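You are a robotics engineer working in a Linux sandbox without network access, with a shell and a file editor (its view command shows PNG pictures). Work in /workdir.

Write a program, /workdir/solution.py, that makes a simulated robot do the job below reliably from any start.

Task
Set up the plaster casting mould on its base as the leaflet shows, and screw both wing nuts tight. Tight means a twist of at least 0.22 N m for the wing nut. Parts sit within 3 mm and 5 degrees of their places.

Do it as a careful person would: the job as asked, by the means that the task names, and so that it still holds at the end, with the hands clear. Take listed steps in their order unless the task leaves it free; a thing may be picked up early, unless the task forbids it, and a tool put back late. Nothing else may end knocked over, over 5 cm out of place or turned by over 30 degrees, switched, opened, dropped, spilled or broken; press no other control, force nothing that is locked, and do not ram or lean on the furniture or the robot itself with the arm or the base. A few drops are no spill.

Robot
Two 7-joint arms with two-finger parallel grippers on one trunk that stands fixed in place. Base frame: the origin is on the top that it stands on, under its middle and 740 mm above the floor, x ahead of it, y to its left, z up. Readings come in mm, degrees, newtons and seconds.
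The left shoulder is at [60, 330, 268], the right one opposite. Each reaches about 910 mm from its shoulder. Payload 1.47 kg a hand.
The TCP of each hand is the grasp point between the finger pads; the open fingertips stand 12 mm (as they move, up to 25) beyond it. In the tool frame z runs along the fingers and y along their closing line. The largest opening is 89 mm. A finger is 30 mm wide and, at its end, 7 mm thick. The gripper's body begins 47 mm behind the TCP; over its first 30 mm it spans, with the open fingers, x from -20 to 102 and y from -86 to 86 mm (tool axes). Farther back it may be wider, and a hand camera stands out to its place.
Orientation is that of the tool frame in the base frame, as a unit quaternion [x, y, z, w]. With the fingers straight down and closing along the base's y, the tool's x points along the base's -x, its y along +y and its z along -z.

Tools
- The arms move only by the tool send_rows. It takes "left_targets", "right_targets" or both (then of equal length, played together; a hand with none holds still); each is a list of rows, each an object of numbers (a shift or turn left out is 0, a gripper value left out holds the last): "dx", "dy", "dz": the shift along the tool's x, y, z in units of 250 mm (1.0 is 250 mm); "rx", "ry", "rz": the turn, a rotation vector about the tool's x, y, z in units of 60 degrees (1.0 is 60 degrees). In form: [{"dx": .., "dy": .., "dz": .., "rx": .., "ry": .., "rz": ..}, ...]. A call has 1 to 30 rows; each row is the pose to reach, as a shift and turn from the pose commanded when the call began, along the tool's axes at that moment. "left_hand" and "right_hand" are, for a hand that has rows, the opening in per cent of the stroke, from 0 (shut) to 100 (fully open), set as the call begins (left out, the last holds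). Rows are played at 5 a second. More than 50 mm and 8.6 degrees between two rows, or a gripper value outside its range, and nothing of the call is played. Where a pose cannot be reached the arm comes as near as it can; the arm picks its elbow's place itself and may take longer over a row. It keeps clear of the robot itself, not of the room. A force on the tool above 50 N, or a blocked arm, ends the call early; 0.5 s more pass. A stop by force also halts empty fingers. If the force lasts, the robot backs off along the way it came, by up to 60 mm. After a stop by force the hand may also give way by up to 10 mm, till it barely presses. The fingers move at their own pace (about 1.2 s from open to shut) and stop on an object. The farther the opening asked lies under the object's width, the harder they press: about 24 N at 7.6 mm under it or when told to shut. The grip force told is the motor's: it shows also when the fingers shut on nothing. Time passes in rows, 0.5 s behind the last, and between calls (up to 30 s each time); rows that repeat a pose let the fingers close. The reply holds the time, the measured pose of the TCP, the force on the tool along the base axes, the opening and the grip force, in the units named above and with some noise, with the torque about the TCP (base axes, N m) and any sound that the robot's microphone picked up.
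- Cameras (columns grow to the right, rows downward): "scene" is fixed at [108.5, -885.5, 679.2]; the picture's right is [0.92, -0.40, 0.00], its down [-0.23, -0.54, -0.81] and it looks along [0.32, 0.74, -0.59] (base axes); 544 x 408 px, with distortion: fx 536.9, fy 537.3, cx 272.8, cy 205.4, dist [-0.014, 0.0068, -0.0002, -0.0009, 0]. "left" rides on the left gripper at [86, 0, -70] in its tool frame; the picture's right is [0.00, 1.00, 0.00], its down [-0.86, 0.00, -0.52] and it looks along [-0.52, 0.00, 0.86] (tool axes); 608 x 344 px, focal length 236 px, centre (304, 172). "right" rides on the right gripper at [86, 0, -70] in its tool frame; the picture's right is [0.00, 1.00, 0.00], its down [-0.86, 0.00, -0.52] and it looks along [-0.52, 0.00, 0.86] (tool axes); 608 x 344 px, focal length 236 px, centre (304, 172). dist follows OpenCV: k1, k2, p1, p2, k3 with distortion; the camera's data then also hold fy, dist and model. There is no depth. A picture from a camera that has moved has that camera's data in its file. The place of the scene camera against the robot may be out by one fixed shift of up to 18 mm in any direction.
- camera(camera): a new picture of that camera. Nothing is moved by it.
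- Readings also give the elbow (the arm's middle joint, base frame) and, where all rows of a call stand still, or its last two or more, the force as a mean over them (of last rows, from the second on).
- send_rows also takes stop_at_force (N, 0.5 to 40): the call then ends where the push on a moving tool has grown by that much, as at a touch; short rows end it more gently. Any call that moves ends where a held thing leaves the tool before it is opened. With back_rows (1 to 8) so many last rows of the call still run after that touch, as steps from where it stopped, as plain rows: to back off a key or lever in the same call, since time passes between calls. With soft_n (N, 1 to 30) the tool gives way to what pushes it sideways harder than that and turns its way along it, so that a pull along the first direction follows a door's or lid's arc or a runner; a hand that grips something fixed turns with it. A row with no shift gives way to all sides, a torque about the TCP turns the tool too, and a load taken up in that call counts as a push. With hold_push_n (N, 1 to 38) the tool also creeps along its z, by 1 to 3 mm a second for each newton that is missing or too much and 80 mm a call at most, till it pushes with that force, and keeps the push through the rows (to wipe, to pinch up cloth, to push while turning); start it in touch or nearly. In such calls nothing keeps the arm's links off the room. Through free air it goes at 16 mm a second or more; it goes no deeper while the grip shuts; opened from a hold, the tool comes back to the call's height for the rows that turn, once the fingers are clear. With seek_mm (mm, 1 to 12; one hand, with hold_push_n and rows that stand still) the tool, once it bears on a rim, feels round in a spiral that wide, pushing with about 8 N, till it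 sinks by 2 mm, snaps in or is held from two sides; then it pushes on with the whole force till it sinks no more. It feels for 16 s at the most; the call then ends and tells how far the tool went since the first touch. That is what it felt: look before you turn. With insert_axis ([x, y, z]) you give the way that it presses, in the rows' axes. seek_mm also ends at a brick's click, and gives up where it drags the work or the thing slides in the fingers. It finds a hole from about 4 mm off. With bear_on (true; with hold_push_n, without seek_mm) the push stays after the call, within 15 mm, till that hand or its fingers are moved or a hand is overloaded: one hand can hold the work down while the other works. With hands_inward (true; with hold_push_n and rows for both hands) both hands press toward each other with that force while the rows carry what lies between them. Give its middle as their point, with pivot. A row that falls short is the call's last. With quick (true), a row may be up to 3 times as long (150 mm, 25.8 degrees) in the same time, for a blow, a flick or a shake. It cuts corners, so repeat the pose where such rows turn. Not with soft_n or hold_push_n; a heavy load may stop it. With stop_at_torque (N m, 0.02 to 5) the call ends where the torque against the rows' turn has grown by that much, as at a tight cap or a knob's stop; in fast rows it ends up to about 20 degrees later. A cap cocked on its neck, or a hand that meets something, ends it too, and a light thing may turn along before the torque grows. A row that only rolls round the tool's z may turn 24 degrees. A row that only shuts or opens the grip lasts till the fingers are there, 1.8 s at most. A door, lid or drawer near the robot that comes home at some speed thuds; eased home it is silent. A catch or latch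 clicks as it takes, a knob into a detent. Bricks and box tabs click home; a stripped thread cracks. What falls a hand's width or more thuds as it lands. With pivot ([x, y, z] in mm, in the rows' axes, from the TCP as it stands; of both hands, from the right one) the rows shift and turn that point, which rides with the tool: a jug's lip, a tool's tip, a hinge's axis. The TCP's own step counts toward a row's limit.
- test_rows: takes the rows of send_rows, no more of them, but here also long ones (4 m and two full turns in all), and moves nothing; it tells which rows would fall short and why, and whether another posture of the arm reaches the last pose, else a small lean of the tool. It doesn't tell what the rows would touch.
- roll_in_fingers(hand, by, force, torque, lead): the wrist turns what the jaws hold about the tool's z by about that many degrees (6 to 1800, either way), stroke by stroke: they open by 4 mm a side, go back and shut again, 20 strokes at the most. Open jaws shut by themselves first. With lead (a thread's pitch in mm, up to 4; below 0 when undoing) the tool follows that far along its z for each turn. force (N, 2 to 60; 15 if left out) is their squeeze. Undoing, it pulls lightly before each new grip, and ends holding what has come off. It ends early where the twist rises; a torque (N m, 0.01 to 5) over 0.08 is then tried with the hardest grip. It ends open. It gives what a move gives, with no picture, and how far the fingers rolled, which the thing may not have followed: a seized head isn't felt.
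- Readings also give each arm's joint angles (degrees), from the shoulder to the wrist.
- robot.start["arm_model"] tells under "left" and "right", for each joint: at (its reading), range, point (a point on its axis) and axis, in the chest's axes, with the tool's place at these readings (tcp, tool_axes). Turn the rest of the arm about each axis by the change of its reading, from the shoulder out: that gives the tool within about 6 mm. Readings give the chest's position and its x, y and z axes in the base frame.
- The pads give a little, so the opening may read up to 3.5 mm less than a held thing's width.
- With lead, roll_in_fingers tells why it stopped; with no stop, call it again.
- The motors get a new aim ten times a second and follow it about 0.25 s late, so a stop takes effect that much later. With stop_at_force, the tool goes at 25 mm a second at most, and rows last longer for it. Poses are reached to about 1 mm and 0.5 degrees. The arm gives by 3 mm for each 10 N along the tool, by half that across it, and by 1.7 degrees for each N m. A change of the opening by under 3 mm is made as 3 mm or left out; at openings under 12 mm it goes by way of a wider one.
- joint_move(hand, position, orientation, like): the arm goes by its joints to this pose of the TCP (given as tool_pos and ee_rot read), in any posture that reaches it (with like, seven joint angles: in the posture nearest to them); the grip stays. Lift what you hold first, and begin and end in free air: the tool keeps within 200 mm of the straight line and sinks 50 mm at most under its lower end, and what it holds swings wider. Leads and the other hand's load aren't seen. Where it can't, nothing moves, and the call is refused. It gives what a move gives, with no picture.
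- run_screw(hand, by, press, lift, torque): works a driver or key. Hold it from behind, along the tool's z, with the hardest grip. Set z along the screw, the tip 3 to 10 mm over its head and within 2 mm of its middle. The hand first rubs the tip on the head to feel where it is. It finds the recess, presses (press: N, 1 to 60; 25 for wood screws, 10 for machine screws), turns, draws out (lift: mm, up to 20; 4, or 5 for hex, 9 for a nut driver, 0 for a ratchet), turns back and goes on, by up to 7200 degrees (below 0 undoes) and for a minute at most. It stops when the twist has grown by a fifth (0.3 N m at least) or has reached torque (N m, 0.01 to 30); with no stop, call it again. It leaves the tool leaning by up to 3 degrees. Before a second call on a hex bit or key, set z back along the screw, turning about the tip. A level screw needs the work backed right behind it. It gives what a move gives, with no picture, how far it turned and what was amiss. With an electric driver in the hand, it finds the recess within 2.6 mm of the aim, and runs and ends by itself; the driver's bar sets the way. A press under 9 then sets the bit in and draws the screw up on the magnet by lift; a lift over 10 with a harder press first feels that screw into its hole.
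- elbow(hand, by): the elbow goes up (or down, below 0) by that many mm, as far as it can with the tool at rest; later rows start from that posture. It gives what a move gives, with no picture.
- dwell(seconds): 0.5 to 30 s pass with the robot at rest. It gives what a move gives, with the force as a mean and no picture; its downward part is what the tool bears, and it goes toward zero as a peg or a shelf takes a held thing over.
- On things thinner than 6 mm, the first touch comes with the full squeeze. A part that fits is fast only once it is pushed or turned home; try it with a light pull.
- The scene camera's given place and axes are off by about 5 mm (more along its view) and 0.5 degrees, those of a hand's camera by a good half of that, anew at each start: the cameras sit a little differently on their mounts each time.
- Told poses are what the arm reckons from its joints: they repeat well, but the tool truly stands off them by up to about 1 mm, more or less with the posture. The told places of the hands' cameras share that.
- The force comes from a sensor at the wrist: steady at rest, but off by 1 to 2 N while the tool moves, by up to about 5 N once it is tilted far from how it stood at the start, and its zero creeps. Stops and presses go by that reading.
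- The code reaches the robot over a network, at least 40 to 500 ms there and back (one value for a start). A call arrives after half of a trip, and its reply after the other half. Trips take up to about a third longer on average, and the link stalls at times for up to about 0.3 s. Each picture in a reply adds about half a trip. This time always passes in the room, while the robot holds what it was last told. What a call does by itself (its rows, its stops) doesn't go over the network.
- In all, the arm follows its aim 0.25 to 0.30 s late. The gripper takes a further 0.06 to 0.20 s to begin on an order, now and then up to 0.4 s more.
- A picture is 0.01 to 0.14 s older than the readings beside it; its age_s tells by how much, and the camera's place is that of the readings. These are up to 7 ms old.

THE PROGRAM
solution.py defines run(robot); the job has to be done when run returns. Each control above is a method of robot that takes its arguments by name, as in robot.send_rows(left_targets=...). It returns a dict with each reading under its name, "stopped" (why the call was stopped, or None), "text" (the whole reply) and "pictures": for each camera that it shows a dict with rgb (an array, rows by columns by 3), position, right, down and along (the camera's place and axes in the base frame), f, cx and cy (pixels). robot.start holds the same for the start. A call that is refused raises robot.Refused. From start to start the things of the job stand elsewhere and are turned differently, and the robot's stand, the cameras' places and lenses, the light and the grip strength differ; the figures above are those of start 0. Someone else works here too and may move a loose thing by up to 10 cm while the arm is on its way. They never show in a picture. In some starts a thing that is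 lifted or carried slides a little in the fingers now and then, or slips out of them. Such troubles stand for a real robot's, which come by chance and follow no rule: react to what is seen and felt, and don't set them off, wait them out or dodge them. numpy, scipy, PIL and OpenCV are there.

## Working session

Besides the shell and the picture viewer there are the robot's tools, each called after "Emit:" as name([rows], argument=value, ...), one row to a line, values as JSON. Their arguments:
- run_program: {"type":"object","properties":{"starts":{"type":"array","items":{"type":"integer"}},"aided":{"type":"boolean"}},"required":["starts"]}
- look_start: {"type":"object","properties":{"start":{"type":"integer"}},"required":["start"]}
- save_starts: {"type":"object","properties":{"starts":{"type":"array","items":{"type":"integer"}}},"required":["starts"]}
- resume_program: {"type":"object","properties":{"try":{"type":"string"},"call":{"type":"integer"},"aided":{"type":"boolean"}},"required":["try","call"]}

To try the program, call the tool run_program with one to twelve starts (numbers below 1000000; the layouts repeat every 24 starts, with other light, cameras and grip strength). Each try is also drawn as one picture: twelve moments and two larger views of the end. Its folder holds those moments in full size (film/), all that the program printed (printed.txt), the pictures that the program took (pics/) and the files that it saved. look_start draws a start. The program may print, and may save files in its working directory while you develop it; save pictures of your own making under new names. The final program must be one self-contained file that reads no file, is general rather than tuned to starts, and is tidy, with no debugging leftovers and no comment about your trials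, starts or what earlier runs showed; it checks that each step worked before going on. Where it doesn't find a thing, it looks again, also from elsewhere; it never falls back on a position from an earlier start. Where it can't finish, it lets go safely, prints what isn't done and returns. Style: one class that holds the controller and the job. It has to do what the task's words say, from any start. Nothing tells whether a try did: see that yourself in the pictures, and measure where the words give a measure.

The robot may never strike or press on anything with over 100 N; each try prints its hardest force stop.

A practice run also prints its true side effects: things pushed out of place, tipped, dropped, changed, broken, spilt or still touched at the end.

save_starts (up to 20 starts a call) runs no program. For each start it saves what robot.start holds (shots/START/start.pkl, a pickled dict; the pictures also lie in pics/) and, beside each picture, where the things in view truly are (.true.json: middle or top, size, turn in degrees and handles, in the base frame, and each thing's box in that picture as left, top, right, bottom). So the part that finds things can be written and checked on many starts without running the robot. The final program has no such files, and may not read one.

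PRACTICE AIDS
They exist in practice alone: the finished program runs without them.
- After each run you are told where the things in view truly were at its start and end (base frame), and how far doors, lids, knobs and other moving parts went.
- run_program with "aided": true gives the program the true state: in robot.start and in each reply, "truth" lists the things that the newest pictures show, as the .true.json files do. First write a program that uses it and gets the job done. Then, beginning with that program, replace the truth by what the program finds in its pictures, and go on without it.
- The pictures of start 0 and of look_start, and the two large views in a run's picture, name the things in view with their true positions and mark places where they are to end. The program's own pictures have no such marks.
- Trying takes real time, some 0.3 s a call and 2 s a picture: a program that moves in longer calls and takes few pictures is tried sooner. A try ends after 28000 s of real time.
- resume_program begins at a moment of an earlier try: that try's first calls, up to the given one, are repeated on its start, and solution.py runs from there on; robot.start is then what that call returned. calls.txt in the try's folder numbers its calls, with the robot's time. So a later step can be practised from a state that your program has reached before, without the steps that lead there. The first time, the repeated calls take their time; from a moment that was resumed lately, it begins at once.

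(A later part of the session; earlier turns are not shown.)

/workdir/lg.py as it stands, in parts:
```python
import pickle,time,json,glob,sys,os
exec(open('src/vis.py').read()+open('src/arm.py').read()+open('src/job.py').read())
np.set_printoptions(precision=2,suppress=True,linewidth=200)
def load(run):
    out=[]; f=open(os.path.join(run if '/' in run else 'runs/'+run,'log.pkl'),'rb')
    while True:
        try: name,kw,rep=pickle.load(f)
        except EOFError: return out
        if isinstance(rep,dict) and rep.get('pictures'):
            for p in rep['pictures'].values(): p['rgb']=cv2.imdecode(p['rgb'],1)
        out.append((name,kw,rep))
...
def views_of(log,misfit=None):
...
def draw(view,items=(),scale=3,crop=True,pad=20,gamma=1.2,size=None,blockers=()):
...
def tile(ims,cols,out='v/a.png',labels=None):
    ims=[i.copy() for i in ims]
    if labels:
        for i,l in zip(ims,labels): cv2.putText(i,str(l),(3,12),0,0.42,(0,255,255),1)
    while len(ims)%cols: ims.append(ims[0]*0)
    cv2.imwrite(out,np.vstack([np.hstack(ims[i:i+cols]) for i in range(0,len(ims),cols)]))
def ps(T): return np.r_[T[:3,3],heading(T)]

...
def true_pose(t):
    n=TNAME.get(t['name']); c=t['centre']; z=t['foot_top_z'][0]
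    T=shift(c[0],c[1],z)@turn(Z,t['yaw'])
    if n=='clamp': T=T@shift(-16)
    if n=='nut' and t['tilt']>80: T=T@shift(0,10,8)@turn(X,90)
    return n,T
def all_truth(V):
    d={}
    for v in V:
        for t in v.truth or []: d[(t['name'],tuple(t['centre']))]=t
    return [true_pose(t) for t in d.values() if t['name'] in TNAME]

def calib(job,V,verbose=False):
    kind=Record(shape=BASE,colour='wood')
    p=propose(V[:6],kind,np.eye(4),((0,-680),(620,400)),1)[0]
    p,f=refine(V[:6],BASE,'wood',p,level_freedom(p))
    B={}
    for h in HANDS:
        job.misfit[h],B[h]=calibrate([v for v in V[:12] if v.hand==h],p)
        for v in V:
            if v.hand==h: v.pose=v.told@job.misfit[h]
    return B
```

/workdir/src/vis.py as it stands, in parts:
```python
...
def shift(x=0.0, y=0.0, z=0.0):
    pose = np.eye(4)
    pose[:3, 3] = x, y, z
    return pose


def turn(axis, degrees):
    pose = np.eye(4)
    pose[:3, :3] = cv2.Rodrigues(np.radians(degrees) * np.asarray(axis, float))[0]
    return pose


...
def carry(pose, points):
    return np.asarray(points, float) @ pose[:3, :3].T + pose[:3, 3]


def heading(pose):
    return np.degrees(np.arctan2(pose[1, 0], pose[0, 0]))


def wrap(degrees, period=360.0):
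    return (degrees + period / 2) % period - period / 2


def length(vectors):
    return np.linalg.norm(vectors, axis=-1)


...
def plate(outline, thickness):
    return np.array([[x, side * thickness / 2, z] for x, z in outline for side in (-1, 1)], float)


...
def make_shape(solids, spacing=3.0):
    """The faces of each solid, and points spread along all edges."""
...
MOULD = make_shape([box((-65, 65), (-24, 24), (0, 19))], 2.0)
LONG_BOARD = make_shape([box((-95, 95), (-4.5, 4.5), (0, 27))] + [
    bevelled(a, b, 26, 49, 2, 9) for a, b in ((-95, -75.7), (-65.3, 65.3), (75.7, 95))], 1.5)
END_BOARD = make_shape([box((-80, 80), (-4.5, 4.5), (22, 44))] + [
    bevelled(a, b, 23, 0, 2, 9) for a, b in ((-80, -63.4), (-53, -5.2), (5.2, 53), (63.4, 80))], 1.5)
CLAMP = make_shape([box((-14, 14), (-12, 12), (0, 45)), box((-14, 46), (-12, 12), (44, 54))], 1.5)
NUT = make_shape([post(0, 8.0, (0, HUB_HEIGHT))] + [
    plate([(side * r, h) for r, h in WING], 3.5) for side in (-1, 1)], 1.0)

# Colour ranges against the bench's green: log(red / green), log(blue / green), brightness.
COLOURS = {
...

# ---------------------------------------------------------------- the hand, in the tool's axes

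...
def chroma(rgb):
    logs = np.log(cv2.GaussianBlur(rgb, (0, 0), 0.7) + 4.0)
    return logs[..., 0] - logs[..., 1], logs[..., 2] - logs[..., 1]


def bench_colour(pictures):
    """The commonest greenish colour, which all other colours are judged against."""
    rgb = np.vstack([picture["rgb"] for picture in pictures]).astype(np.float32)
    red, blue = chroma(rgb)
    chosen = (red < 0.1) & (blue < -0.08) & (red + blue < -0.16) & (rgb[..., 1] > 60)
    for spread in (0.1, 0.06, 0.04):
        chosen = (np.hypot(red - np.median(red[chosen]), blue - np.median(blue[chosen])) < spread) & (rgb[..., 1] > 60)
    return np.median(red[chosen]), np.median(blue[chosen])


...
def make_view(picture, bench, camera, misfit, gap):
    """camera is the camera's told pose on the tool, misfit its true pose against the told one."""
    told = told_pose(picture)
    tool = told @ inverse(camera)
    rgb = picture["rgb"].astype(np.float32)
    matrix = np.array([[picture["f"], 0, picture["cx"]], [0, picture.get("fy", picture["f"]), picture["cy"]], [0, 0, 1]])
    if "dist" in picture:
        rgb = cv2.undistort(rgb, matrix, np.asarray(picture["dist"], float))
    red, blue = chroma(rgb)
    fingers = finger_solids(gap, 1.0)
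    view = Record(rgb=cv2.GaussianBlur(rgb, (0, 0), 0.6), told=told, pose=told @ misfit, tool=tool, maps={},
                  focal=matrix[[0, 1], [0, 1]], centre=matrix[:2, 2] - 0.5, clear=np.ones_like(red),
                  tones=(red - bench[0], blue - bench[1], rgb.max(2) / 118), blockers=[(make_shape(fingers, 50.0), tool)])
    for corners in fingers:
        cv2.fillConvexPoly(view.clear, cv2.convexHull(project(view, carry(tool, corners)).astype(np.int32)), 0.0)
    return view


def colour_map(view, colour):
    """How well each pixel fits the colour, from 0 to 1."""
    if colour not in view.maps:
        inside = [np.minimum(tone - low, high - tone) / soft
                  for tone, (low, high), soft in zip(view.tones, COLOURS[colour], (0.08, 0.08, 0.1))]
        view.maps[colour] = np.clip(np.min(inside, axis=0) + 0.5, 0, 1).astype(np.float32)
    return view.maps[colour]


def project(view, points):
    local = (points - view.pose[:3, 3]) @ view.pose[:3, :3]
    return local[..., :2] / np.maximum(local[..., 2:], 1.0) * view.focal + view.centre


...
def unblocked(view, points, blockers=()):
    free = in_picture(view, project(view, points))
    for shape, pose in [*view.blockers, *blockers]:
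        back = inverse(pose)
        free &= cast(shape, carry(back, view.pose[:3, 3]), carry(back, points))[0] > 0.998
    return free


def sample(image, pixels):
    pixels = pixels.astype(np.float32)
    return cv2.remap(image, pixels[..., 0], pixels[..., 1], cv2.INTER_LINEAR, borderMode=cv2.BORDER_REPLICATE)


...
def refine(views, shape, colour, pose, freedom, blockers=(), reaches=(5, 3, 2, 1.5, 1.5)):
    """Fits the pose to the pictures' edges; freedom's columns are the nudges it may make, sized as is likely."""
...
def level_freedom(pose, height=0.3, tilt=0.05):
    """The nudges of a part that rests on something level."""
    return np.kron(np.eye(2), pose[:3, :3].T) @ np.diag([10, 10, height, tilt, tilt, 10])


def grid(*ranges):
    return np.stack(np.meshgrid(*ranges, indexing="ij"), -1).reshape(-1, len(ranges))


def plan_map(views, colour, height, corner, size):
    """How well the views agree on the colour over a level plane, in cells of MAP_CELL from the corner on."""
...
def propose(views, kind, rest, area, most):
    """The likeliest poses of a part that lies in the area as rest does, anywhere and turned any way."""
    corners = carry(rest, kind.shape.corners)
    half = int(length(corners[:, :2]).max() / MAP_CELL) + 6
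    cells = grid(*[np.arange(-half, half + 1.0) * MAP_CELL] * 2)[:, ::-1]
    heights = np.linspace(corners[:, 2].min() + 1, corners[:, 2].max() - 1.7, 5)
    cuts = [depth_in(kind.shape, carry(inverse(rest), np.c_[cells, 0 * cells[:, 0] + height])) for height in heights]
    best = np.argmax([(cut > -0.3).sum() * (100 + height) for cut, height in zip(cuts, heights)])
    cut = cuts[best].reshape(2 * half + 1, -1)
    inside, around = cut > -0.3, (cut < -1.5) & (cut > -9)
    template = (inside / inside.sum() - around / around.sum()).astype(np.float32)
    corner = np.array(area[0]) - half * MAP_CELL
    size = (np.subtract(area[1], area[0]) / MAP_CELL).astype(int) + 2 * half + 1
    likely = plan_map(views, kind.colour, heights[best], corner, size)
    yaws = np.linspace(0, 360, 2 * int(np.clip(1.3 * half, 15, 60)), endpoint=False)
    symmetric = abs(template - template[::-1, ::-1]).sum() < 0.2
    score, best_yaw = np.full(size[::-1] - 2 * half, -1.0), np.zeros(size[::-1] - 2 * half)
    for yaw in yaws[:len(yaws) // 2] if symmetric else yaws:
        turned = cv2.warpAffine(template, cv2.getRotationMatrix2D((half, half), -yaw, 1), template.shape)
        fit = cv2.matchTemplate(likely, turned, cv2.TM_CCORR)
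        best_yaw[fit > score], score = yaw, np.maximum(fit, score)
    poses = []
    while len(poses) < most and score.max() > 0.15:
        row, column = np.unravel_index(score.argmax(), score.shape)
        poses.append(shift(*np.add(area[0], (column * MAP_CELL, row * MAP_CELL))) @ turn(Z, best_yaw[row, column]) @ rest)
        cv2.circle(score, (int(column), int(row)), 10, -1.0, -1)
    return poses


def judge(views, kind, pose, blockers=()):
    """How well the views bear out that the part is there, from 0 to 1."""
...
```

```bash
cd /workdir; cat t4.py t6.py; cat exh.py | head -150; python - <<'E'
import json
t=json.load(open('shots/0/pics/000_scene.true.json')) if __import__('os').path.exists('shots/0/pics/000_scene.true.json') else None
import glob
print(glob.glob('shots/0/*')[:10],glob.glob('shots/0/pics/*'))
if t: 
    for x in (t if isinstance(t,list) else t['things']): print(x)
E
```

```text
from lg import *
K={'base':(BASE,'wood',np.eye(4),1),'pink':(MOULD,'pink',np.eye(4),1),'blue':(MOULD,'blue',np.eye(4),1),'long':(LONG_BOARD,'brown',shift(z=6),3),'end':(END_BOARD,'brown',shift(z=6),2),
'clamp':(CLAMP,'yellow',np.eye(4),2),'nut':(NUT,'steel',shift(0,10,8)@turn(X,90),2)}
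for run in sorted(glob.glob('runs/01[45]_*'))[:int(sys.argv[1])]:
    job,V=views_of(load(run)); T=all_truth(V)
    print(run)
    for n,(shape,colour,rest,cnt) in K.items():
        kind=Record(shape=shape,colour=colour); t0=time.time()
        P=propose(V[:6],kind,rest,((0,-680),(620,400)),cnt+4); t1=time.time()
        out=[]
        for p in P:
            for fl in ((0,180) if n=='clamp' else (0,)):
                if fl: p=p@shift(16)@turn(Z,180)@shift(-16)
                q,f=refine(V[:6],shape,colour,p,level_freedom(p),reaches=(4,2.5,1.5))
                d=min((length(q[:2,3]-t[:2,3]),abs(wrap(heading(q)-heading(t),180 if n not in('clamp','nut') else 360))) for m,t in T if m==n)
                out.append('%s%.0f/%.0f f%.2f j%.2f'%('*' if d[0]<6 and d[1]<15 else '',*d,f,judge(V[:6],kind,q)))
        print('  ',n,'%.1f+%.1fs'%(t1-t0,time.time()-t1),' | '.join(out))
from lg import *
ims=[]
for run in ('014_start8','014_start17','014_start0'):
    job,V=views_of(load(run)); B=calib(job,V)
    for h in (53,48):
        m=plan_map(V,'brown',h,(150,-620),np.array([200,320]))
        ims.append(cv2.cvtColor((np.clip(m,0,1)*255).astype(np.uint8),8))
    if run=='014_start8': W=V
a=np.hstack(ims)
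b=np.hstack([draw(W[4],scale=1),cv2.cvtColor((colour_map(W[4],'brown')*255).astype(np.uint8),8)])[:,:1200]
c=np.hstack([draw(W[6],scale=1),cv2.cvtColor((colour_map(W[6],'brown')*255).astype(np.uint8),8)])[:,:1200]
cv2.imwrite('v/a.png',np.vstack([a,b,c]))

def tip(g): return 12+np.sqrt(55**2-(g/2-9)**2)-42
def truth(robot,cam='scene',names=('wing nut',)):
    r=robot.camera(camera=cam)
    for t in r['truth']:
        if t['name'] in names: print('   T',t['name'],t['centre'],t['yaw'],t['tilt'],t['foot_top_z'],{k:v for k,v in t.items() if k not in('name','centre','yaw','tilt','foot_top_z','box','size')})
    return r['truth']
def dirv(a): return np.array([np.cos(np.radians(a)),np.sin(np.radians(a)),0])
def show(b,h,tag=''):
    r=b.last; p,R=b.pose(h)
    print(tag,'t',r['t'],p,'yaw %.1f'%np.degrees(np.arctan2(-R[1,0],-R[0,0])),'F',r[h+'_wrist_force'],'T',r[h+'_wrist_torque'],'gap',r[h+'_finger_gap'],r[h+'_gripper_force'],r['stopped'],[l for l in r['text'].split('\n') if not l.startswith(('left_','right_','chest','t:','left joints','right joints'))])
['shots/0/start.pkl', 'shots/0/pics'] ['shots/0/pics/000_scene.png', 'shots/0/pics/000_left.json', 'shots/0/pics/000_left.png', 'shots/0/pics/000_scene.json', 'shots/0/pics/000_scene.true.json', 'shots/0/pics/000_right.true.json', 'shots/0/pics/000_right.png', 'shots/0/pics/000_left.true.json', 'shots/0/pics/000_right.json']
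{'name': 'mould base', 'centre': [244.0, -127.0, 44.0], 'size': [270.0, 170.0, 88.0], 'yaw': -79.0, 'tilt': 0, 'foot_top_z': [0.0, 88.0], 'box': [126, 192, 266, 324]}
{'name': 'pink bead mould', 'centre': [373.0, 98.0, 10.0], 'size': [130.0, 48.0, 19.0], 'yaw': 2.0, 'tilt': 0, 'foot_top_z': [0.0, 19.0], 'box': [185, 163, 247, 195]}
{'name': 'long board', 'centre': [417.0, -115.0, 31.0], 'size': [190.0, 9.0, 49.0], 'yaw': -90.0, 'tilt': 0, 'foot_top_z': [6.0, 55.0], 'box': [250, 184, 293, 259]}
{'name': 'long board', 'centre': [457.0, -115.0, 31.0], 'size': [190.0, 9.0, 49.0], 'yaw': -90.0, 'tilt': 0, 'foot_top_z': [6.0, 55.0], 'box': [268, 179, 313, 253]}
{'name': 'long board', 'centre': [497.0, -115.0, 31.0], 'size': [190.0, 9.0, 49.0], 'yaw': -90.0, 'tilt': 0, 'foot_top_z': [6.0, 55.0], 'box': [286, 175, 333, 248]}
{'name': 'end board', 'centre': [280.0, -304.0, 28.0], 'size': [160.0, 9.0, 44.0], 'yaw': 0.0, 'tilt': 0, 'foot_top_z': [6.0, 50.0], 'box': [189, 281, 285, 334]}
{'name': 'clamp block', 'centre': [469.0, -309.0, 27.0], 'size': [60.0, 24.0, 54.0], 'yaw': -38.0, 'tilt': 0, 'foot_top_z': [0.0, 54.0], 'box': [324, 257, 363, 292]}
{'name': 'end board', 'centre': [280.0, -346.0, 28.0], 'size': [160.0, 9.0, 44.0], 'yaw': 0.0, 'tilt': 0, 'foot_top_z': [6.0, 50.0], 'box': [197, 298, 295, 353]}
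{'name': 'clamp block', 'centre': [443.0, -389.0, 27.0], 'size': [60.0, 24.0, 54.0], 'yaw': -8.0, 'tilt': 0, 'foot_top_z': [0.0, 54.0], 'box': [332, 292, 375, 333]}
{'name': 'wing nut', 'centre': [448.0, 172.0, 8.0], 'size': [36.0, 16.0, 20.0], 'yaw': 73.0, 'tilt': 90, 'foot_top_z': [0.0, 16.0], 'box': [232, 152, 240, 161]}
{'name': 'wing nut', 'centre': [522.0, 135.0, 8.0], 'size': [36.0, 16.0, 20.0], 'yaw': 73.0, 'tilt': 90, 'foot_top_z': [0.0, 16.0], 'box': [266, 152, 275, 162]}
{'name': 'mould leaflet', 'centre': [623.0, -126.0, 133.0], 'size': [420.0, 193.0, 265.0], 'yaw': -90.0, 'tilt': 0, 'foot_top_z': [0.0, 265.0], 'box': [281, 56, 479, 287]}
```

View /workdir/start0/pics/000_scene.png

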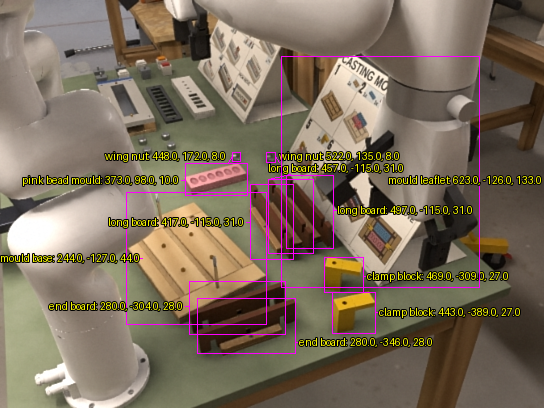

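```bash
cd /workdir; cat > t6.py <<'E'
from lg import *
ims=[]
for run in ('014_start8','015_start29'):
    job,V=views_of(load(run)); B=calib(job,V); T=all_truth(V)
    for k in (3,4,5):
        ims.append(draw(V[k],[(LONG_BOARD if n=='long' else END_BOARD,t) for n,t in T if n in('long','end')],size=(500,400)))
tile(ims,3)
E
python t6.py
```

```text
(no output)
```

View /workdir/v/a.png

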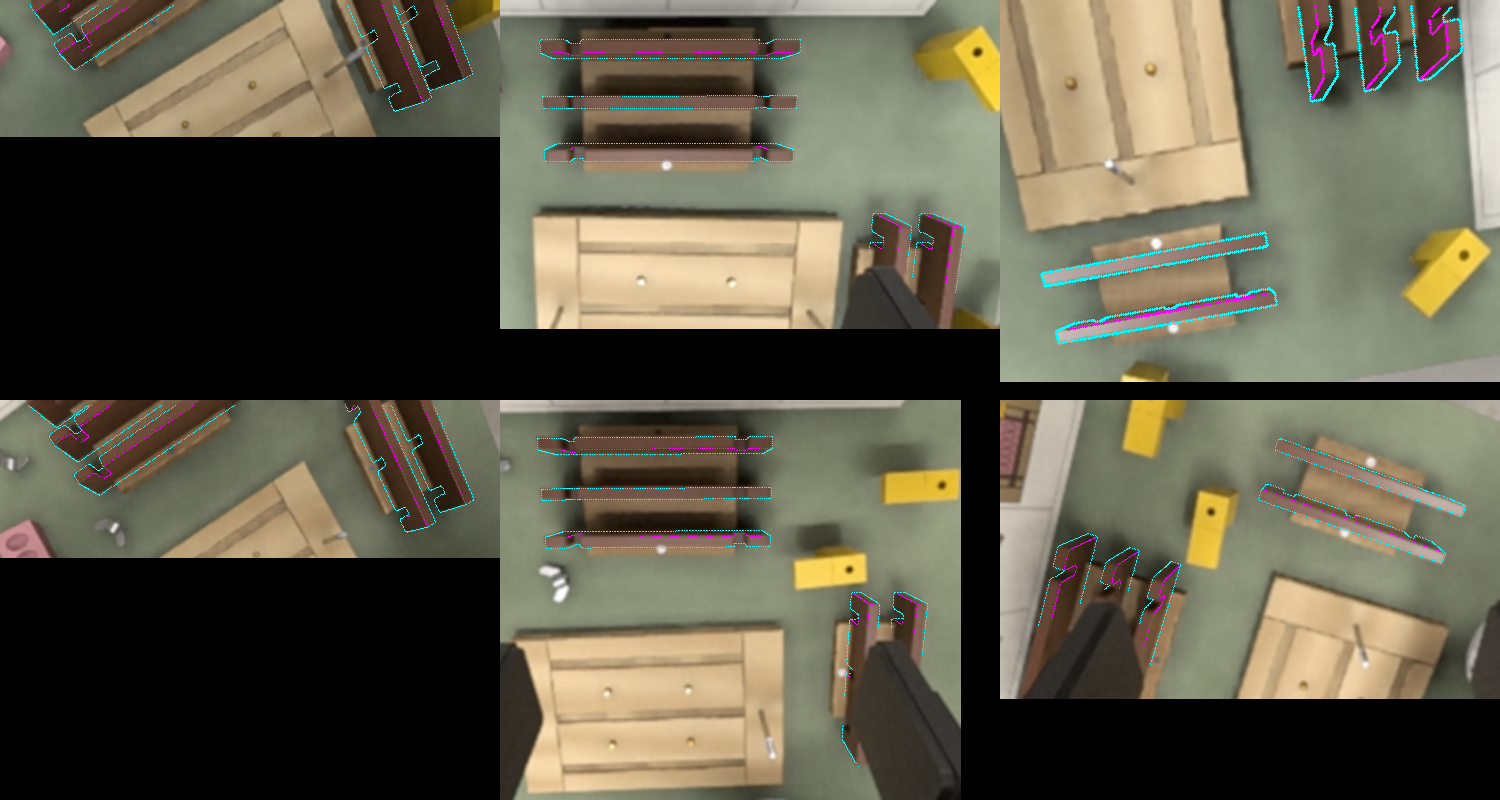

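```bash
cd /workdir; cat > t7.py <<'E'
from lg import *
data={'top':[],'side':[],'rack':[],'base':[],'bench':[]}
import pickle
cache={}
for run in sorted(glob.glob('runs/01[45]_*')):
    job,V=views_of(load(run)); B=calib(job,V); T=all_truth(V)
    L=[t for n,t in T if n=='long']; E=[t for n,t in T if n=='end']
    boards=[(LONG_BOARD,t) for t in L]+[(END_BOARD,t) for t in E]
    boards=[(s,refine([v for v in V if v.hand=='right'],s,'brown',t,level_freedom(t),[(a,b) for a,b in boards if b is not t],reaches=(2,1.5))[0]) for s,t in boards]
    for v in V:
        if v.hand!='right': continue
        def add(k,P,bl):
            ok=unblocked(v,P,bl); px=project(v,P[ok])
            if ok.sum(): data[k].append(np.c_[[sample(t.astype(np.float32),px[None])[0] for t in v.tones]].T)
        for s,t in boards:
            h=49 if s is LONG_BOARD else 44
            add('top',carry(t,grid(np.arange(-60,60,5.),[0],[h+.3])),boards)
            add('side',carry(t,grid(np.arange(-45,45,7.),[-4.8,4.8],[h-6,h-14])),boards)
        if len(L)==3:
            m=sorted(L,key=lambda t:t[0,3])[1]; add('rack',carry(m,grid(np.arange(-55,55,7.),[-25,-15,15,25],[16])),boards)
        if len(E)==2:
            m=shift(*(E[0][:3,3]+E[1][:3,3])/2)@turn(Z,heading(E[0])); add('rack',carry(m,grid(np.arange(-40,40,7.),[-8,0,8],[16])),boards)
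        add('base',carry(B['right'],grid(np.arange(-120,120,20.),[-70,-40,-15,15,40,70],[18.3])),boards)
im=np.zeros((600,1400,3),np.uint8)
for k,c in (('base',(0,200,200)),('rack',(0,255,0)),('side',(0,0,255)),('top',(255,128,0))):
    d=np.vstack(data[k]); print(k,len(d),np.percentile(d,[2,10,50,90,98],axis=0).T)
    for r,b,l in d:
        cv2.circle(im,(int(50+r*650),int(300-b*600)),0,c,-1); cv2.circle(im,(int(750+np.log(l+.01)*120+400),int(300-(b+0.5*r)*600+100)),0,c,-1)
for r in np.arange(0,1,.1): cv2.line(im,(int(50+r*650),0),(int(50+r*650),600),(50,50,50))
for b in np.arange(-.5,.5,.1): cv2.line(im,(0,int(300-b*600)),(1400,int(300-b*600)),(50,50,50))
cv2.imwrite('v/a.png',im)
E
time python t7.py
```

```text
base 5433 [[ 0.2   0.21  0.23  0.25  0.27]
 [-0.14 -0.12 -0.09 -0.06 -0.04]
 [ 0.98  1.31  1.64  1.88  2.02]]
rack 2413 [[ 0.26  0.27  0.29  0.43  0.52]
 [-0.34 -0.24 -0.12 -0.09 -0.07]
 [ 0.14  0.22  0.84  1.13  1.29]]
side 7518 [[ 0.31  0.37  0.51  0.63  0.71]
 [-0.43 -0.34 -0.24 -0.06  0.02]
 [ 0.2   0.27  0.42  0.64  0.86]]
top 6336 [[ 0.2   0.27  0.46  0.54  0.56]
 [-0.12 -0.1  -0.02  0.13  0.16]
 [ 0.5   0.58  0.76  1.03  1.29]]
real	0m27.062s
user	0m28.910s
sys	0m0.186s
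```

View /workdir/v/a.png

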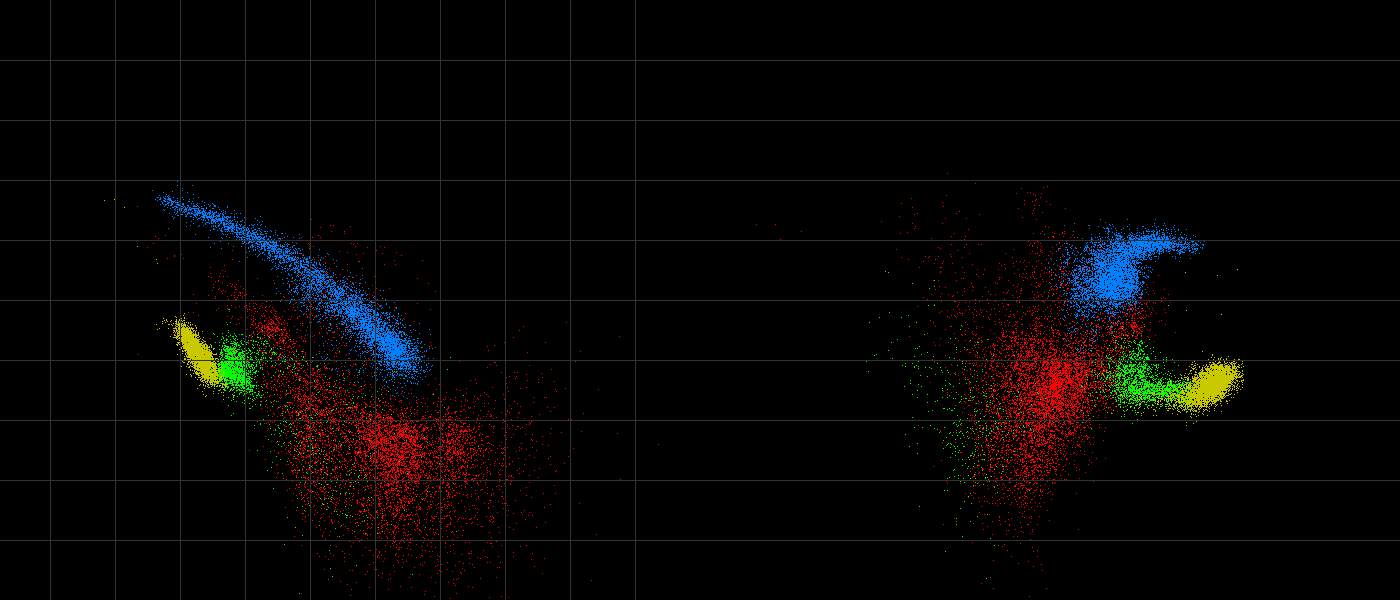

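```bash
cd /workdir; python - <<'E'
s=open('src/vis.py').read()
a=s.index('# Colour ranges against'); b=s.index('# ---------------------------------------------------------------- the hand')
s=s[:a]+'''# Colour ranges against the bench's green: log(red / green), log(blue / green), blue plus half of red, brightness.
ANY = (-9.0, 9.0)
VARNISH = ((0.16, 0.68), ANY, (0.14, 0.36), (0.35, 1.5))
COLOURS = {
    "bench": [((-0.12, 0.09), (-0.20, 0.11), ANY, (0.15, 1.9))],
    "wood": [((0.12, 0.38), (-0.50, 0.09), ANY, (0.30, 3.0))],
    "pink": [((0.27, 0.75), (0.07, 0.45), (0.32, 9.0), (0.45, 3.0))],
    "blue": [((-0.90, -0.10), (0.22, 0.90), ANY, (0.25, 3.0))],
    "varnish": [VARNISH],
    "brown": [VARNISH, ((0.33, 0.95), (-0.60, 0.10), ANY, (0.10, 0.90))],
    "yellow": [((0.12, 0.60), (-4.0, -0.50), ANY, (0.40, 3.0))],
    "steel": [((-0.05, 0.22), (0.09, 0.42), ANY, (0.25, 3.0))],
    "white": [((0.02, 0.22), (0.03, 0.35), ANY, (1.00, 3.0))],
}


'''+s[b:]
s=s.replace('''    red, blue = chroma(rgb)
    fingers''','''    red, blue = np.subtract(chroma(rgb), np.float32(bench)[:, None, None])
    fingers''')
s=s.replace("tones=(red - bench[0], blue - bench[1], rgb.max(2) / 118)","tones=(red, blue, blue + red / 2, rgb.max(2) / 118)")
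s=s.replace('''        inside = [np.minimum(tone - low, high - tone) / soft
                  for tone, (low, high), soft in zip(view.tones, COLOURS[colour], (0.08, 0.08, 0.1))]
        view.maps[colour] = np.clip(np.min(inside, axis=0) + 0.5, 0, 1).astype(np.float32)''','''        inside = [[np.minimum(tone - low, high - tone) / soft
                   for tone, (low, high), soft in zip(view.tones, ranges, (0.08, 0.08, 0.06, 0.1))]
                  for ranges in COLOURS[colour]]
        view.maps[colour] = np.clip(np.min(inside, axis=1).max(0) + 0.5, 0, 1).astype(np.float32)''')
s=s.replace("likely = plan_map(views, kind.colour,","likely = plan_map(views, kind.top_colour,")
open('src/vis.py','w').write(s)
s=open('lg.py').read().replace("colour='wood')","colour='wood',top_colour='wood')")
open('lg.py','w').write(s)
E
cat > t4.py <<'E'
from lg import *
K={'pink':(MOULD,'pink',np.eye(4),1),'blue':(MOULD,'blue',np.eye(4),1),'long':(LONG_BOARD,'brown',shift(z=6),3),'end':(END_BOARD,'brown',shift(z=6),2),
'clamp':(CLAMP,'yellow',np.eye(4),2),'nut':(NUT,'steel',shift(0,10,8)@turn(X,90),2)}
for run in sorted(glob.glob('runs/01[45]_*'))[:int(sys.argv[1])]:
    job,V=views_of(load(run)); T=all_truth(V); calib(job,V)
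    print(run)
    for n,(shape,colour,rest,cnt) in K.items():
        if n not in sys.argv[2:]: continue
        kind=Record(shape=shape,colour=colour,top_colour='varnish' if colour=='brown' else colour); t0=time.time()
        P=propose(V[:6],kind,rest,((0,-680),(620,400)),cnt+4); t1=time.time()
        out=[]
        for p in P:
            for fl in ((0,180) if n=='clamp' else (0,)):
                if fl: p=p@shift(16)@turn(Z,180)@shift(-16)
                q,f=refine(V[:6],shape,colour,p,level_freedom(p),reaches=(4,2.5,1.5))
                d=min((length(q[:2,3]-t[:2,3]),abs(wrap(heading(q)-heading(t),180 if n not in('clamp','nut') else 360))) for m,t in T if m==n)
                out.append('%s%.0f/%.0f j%.2f'%('*' if d[0]<6 and d[1]<15 else '',*d,judge(V[:6],kind,q)))
        print('  ',n,'%.1f+%.1fs'%(t1-t0,time.time()-t1),' | '.join(out))
E
python t4.py 14 long end
```

```text
runs/014_start0
   long 0.2+0.8s *0/0 j0.60 | *0/0 j0.65 | *0/0 j0.68 | 30/0 j0.47 | 29/0 j0.47 | 259/90 j0.39 | 275/90 j0.35
   end 0.2+0.7s *1/0 j0.57 | *0/0 j0.55 | 22/0 j0.43 | 22/0 j0.44 | 23/0 j0.44 | 23/0 j0.46
runs/014_start15
   long 0.2+0.8s *0/0 j0.61 | *0/0 j0.64 | *0/0 j0.65 | 30/0 j0.46 | 29/0 j0.47 | 30/0 j0.50 | 29/0 j0.48
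   end 0.2+0.7s *1/0 j0.54 | *1/0 j0.52 | 20/0 j0.42 | 22/0 j0.41 | 18/0 j0.43 | 23/0 j0.46
runs/014_start17
   long 0.2+0.8s *1/0 j0.62 | *1/0 j0.58 | *1/0 j0.66 | 29/0 j0.51 | 29/0 j0.48 | 242/90 j0.37 | 224/90 j0.36
   end 0.2+0.7s *1/0 j0.54 | *1/0 j0.51 | 22/0 j0.40 | 298/89 j0.59 | 22/0 j0.38 | 278/89 j0.58
runs/014_start8
   long 0.2+0.8s *1/0 j0.58 | *1/0 j0.61 | *0/0 j0.58 | 29/0 j0.45 | 30/0 j0.48 | 242/90 j0.41 | 29/0 j0.45
   end 0.2+0.7s *1/0 j0.60 | *1/0 j0.49 | 22/0 j0.43 | 270/89 j0.58 | 22/0 j0.43 | 21/0 j0.38
runs/015_start25
   long 0.2+0.9s *0/0 j0.58 | *0/0 j0.63 | *0/0 j0.65 | 31/0 j0.44 | 29/0 j0.45 | 29/0 j0.50 | 242/90 j0.31
   end 0.2+0.7s *0/0 j0.48 | *1/0 j0.46 | 23/0 j0.37 | 23/0 j0.38 | 20/0 j0.42 | 24/0 j0.39
runs/015_start27
   long 0.2+0.8s *1/0 j0.60 | *2/0 j0.63 | *2/0 j0.65 | 31/0 j0.45 | 29/0 j0.46 | 29/0 j0.50 | 28/0 j0.47
   end 0.2+0.6s *1/0 j0.53 | *1/0 j0.52 | 23/0 j0.43 | 22/0 j0.41 | 22/0 j0.44 | 22/0 j0.42
runs/015_start29
   long 0.2+0.8s *0/0 j0.60 | *1/0 j0.61 | *0/0 j0.65 | 29/0 j0.48 | 29/0 j0.48 | 29/0 j0.49 | 29/0 j0.50
   end 0.2+0.7s *0/0 j0.46 | 23/0 j0.36 | *1/0 j0.54 | 270/89 j0.63 | 279/89 j0.58 | 250/89 j0.59
runs/015_start30
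   long 0.2+0.8s *1/0 j0.62 | *1/0 j0.61 | *1/0 j0.65 | 30/0 j0.48 | 29/0 j0.48 | 30/0 j0.48 | 29/0 j0.46
   end 0.2+0.7s *1/0 j0.52 | *1/0 j0.50 | 23/0 j0.41 | 22/0 j0.42 | 22/0 j0.43 | 23/0 j0.40
runs/015_start34
   long 0.2+0.8s *1/0 j0.65 | *1/0 j0.57 | *1/0 j0.63 | 224/90 j0.35 | 29/0 j0.53 | 242/90 j0.35 | 29/0 j0.50
   end 0.2+0.7s *1/0 j0.50 | *1/0 j0.52 | 23/0 j0.38 | 23/0 j0.36 | 22/0 j0.40 | 23/0 j0.40
runs/015_start38
   long 0.2+0.7s *0/0 j0.64 | *0/0 j0.60 | *0/0 j0.63 | 30/0 j0.51 | 29/0 j0.51 | 29/0 j0.48 | 29/0 j0.52
   end 0.2+0.6s *0/0 j0.64 | *0/0 j0.52 | 23/0 j0.49 | 298/89 j0.61 | 21/0 j0.40 | 270/89 j0.60
runs/015_start42
   long 0.2+0.7s *3/0 j0.54 | *3/0 j0.61 | *3/0 j0.63 | 27/0 j0.42 | 33/0 j0.41 | 27/0 j0.48 | 32/0 j0.45
   end 0.2+0.6s *2/0 j0.53 | *2/0 j0.51 | 23/0 j0.42 | 23/0 j0.41 | 20/0 j0.43 | 25/0 j0.45
runs/015_start43
   long 0.2+0.9s *1/0 j0.57 | *1/0 j0.64 | *1/0 j0.67 | 29/0 j0.42 | 30/0 j0.43 | 260/90 j0.38 | 31/0 j0.51
   end 0.2+0.7s *1/0 j0.55 | *1/0 j0.53 | 23/0 j0.42 | 23/0 j0.42 | 22/0 j0.44 | 22/0 j0.41
runs/015_start44
   long 0.2+0.8s *1/0 j0.65 | *1/0 j0.69 | *1/0 j0.62 | 31/0 j0.47 | 29/0 j0.47 | 224/90 j0.41 | 243/90 j0.39
   end 0.2+0.7s *1/0 j0.56 | *1/0 j0.53 | 248/88 j0.62 | 20/0 j0.45 | 268/89 j0.61 | 20/0 j0.43
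runs/015_start46
   long 0.2+0.8s *1/0 j0.63 | *1/0 j0.70 | *1/0 j0.65 | 29/0 j0.47 | 30/0 j0.47 | 28/0 j0.54 | 29/0 j0.49
   end 0.2+0.6s *0/0 j0.57 | *0/0 j0.55 | 21/0 j0.44 | 25/0 j0.46 | 249/90 j0.64 | 280/89 j0.59
```

```bash
cd /workdir; cat > t8.py <<'E'
from lg import *
for s in range(24):
    d={}
    for f in glob.glob(f'shots/{s}/pics/*.true.json'):
        for t in json.load(open(f)): d[(t['name'],tuple(t['centre']))]=t
    b=[t for t in d.values() if t['name']=='mould base'][0]; B=true_pose(b)[1]
    st=carry(B,[[113,0,0],[-113,0,0]])
    print(s,ps(B)[[0,1,3]],'R',length(st[:,:2]-(60,-330)).round(),'L',length(st[:,:2]-(60,330)).round(),[(t['name'][:8],t['centre'],t['yaw']) for t in d.values() if 'leaflet' in t['name']])
LEAF=make_shape([plate([(0,0),(193,0),(152,265),(148,265)],420)],8.0)
ims=[]
for run in sorted(glob.glob('runs/01[45]_*')):
    job,V=views_of(load(run)); T=all_truth(V); calib(job,V)
    kind=Record(shape=LEAF,colour='white',top_colour='white')
    m=plan_map(V[:6],'white',1,(0,-800),np.array([450,750]))
    ims.append(cv2.resize(cv2.cvtColor((np.clip(m,0,1)*255).astype(np.uint8),8),None,fx=.45,fy=.45))
tile(ims,7)
E
python t8.py
```

```text
Traceback (most recent call last):
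  File "/workdir/t8.py", line 5, in <module>
    for t in json.load(open(f)): d[(t['name'],tuple(t['centre']))]=t
                                    ~^^^^^^^^
TypeError: string indices must be integers, not 'str'
```

View /workdir/v/a.png

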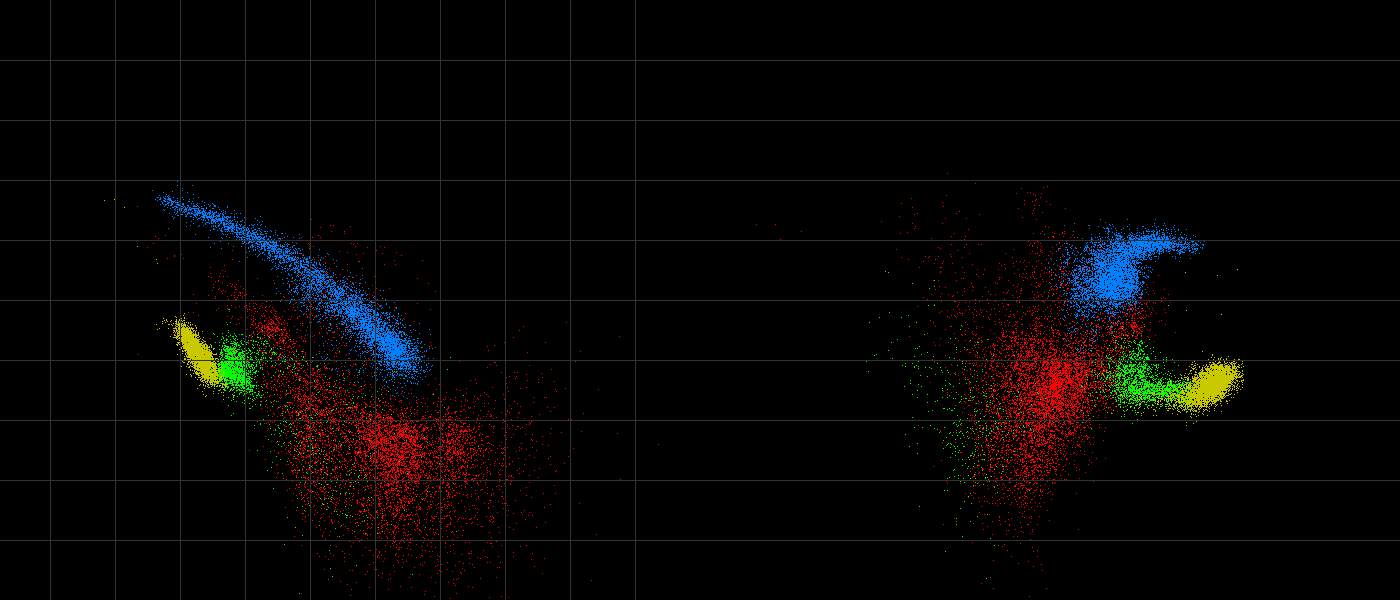

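```bash
cd /workdir; sed -i "s/for t in json.load(open(f)):/for t in json.load(open(f))['things']:/" t8.py; python t8.py
```

```text
0 [ 244. -127.  -79.] R [225. 353.] L [604. 382.] [('mould le', [623.0, -126.0, 133.0], -90.0)]
1 [ 209. -118.   14.] R [352. 189.] L [494. 477.] [('mould le', [624.0, -115.0, 133.0], -90.0)]
2 [ 239. -112.  -88.] R [211. 374.] L [584. 373.] [('mould le', [626.0, -124.0, 133.0], -90.0)]
3 [ 257. -120. -175.] R [217. 380.] L [468. 538.] [('mould le', [624.0, -115.0, 133.0], -90.0)]
4 [ 208. -146.  -14.] R [302. 215.] L [565. 450.] [('mould le', [624.0, -115.0, 133.0], -90.0)]
5 [ 235. -200.  -88.] R [180. 297.] L [667. 451.] [('mould le', [627.0, -222.0, 133.0], -90.0)]
6 [224. -51. -22.] R [358. 327.] L [501. 344.] [('mould le', [621.0, -95.0, 133.0], -90.0)]
7 [ 237. -166.  -87.] R [190. 325.] L [636. 420.] [('mould le', [618.0, -155.0, 133.0], -91.0)]
8 [ 273. -283.  -91.] R [221. 268.] L [756. 544.] [('mould le', [624.0, -265.0, 133.0], -90.0)]
9 [ 219. -106.  163.] R [262. 328.] L [406. 540.] [('mould le', [618.0, -92.0, 133.0], -88.0)]
10 [ 272. -316.  -87.] R [239. 242.] L [790. 572.] []
11 [218. -80. -10.] R [354. 274.] L [507. 393.] [('mould le', [620.0, -95.0, 133.0], -90.0)]
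12 [ 238. -119.  -95.] R [195. 374.] L [586. 385.] [('mould le', [624.0, -115.0, 133.0], -90.0)]
13 [ 257. -169.  109.] R [312. 240.] L [424. 649.] [('mould le', [622.0, -164.0, 133.0], -89.0)]
14 [ 294. -255.  -92.] R [233. 303.] L [735. 529.] [('mould le', [624.0, -265.0, 133.0], -90.0)]
15 [ 222. -137. -177.] R [193. 339.] L [475. 537.] [('mould le', [623.0, -108.0, 133.0], -91.0)]
16 [ 226. -114.  179.] R [224. 352.] L [445. 526.] [('mould le', [624.0, -115.0, 133.0], -90.0)]
17 [ 269. -321.  -94.] R [226. 249.] L [790. 580.] []
18 [ 208. -114.    6.] R [346. 207.] L [505. 457.] [('mould le', [624.0, -115.0, 133.0], -90.0)]
19 [ 247. -122.  -75.] R [238. 354.] L [601. 377.] [('mould le', [624.0, -115.0, 133.0], -90.0)]
20 [ 282. -174.  -79.] R [248. 334.] L [661. 441.] [('mould le', [624.0, -181.0, 133.0], -90.0)]
21 [ 254. -193.  -92.] R [192. 319.] L [664. 455.] [('mould le', [623.0, -227.0, 133.0], -91.0)]
22 [ 207. -118.   82.] R [362. 165.] L [373. 575.] [('mould le', [615.0, -155.0, 133.0], -90.0)]
23 [ 246. -102.  164.] R [270. 354.] L [408. 549.] [('mould le', [625.0, -108.0, 133.0], -90.0)]
```

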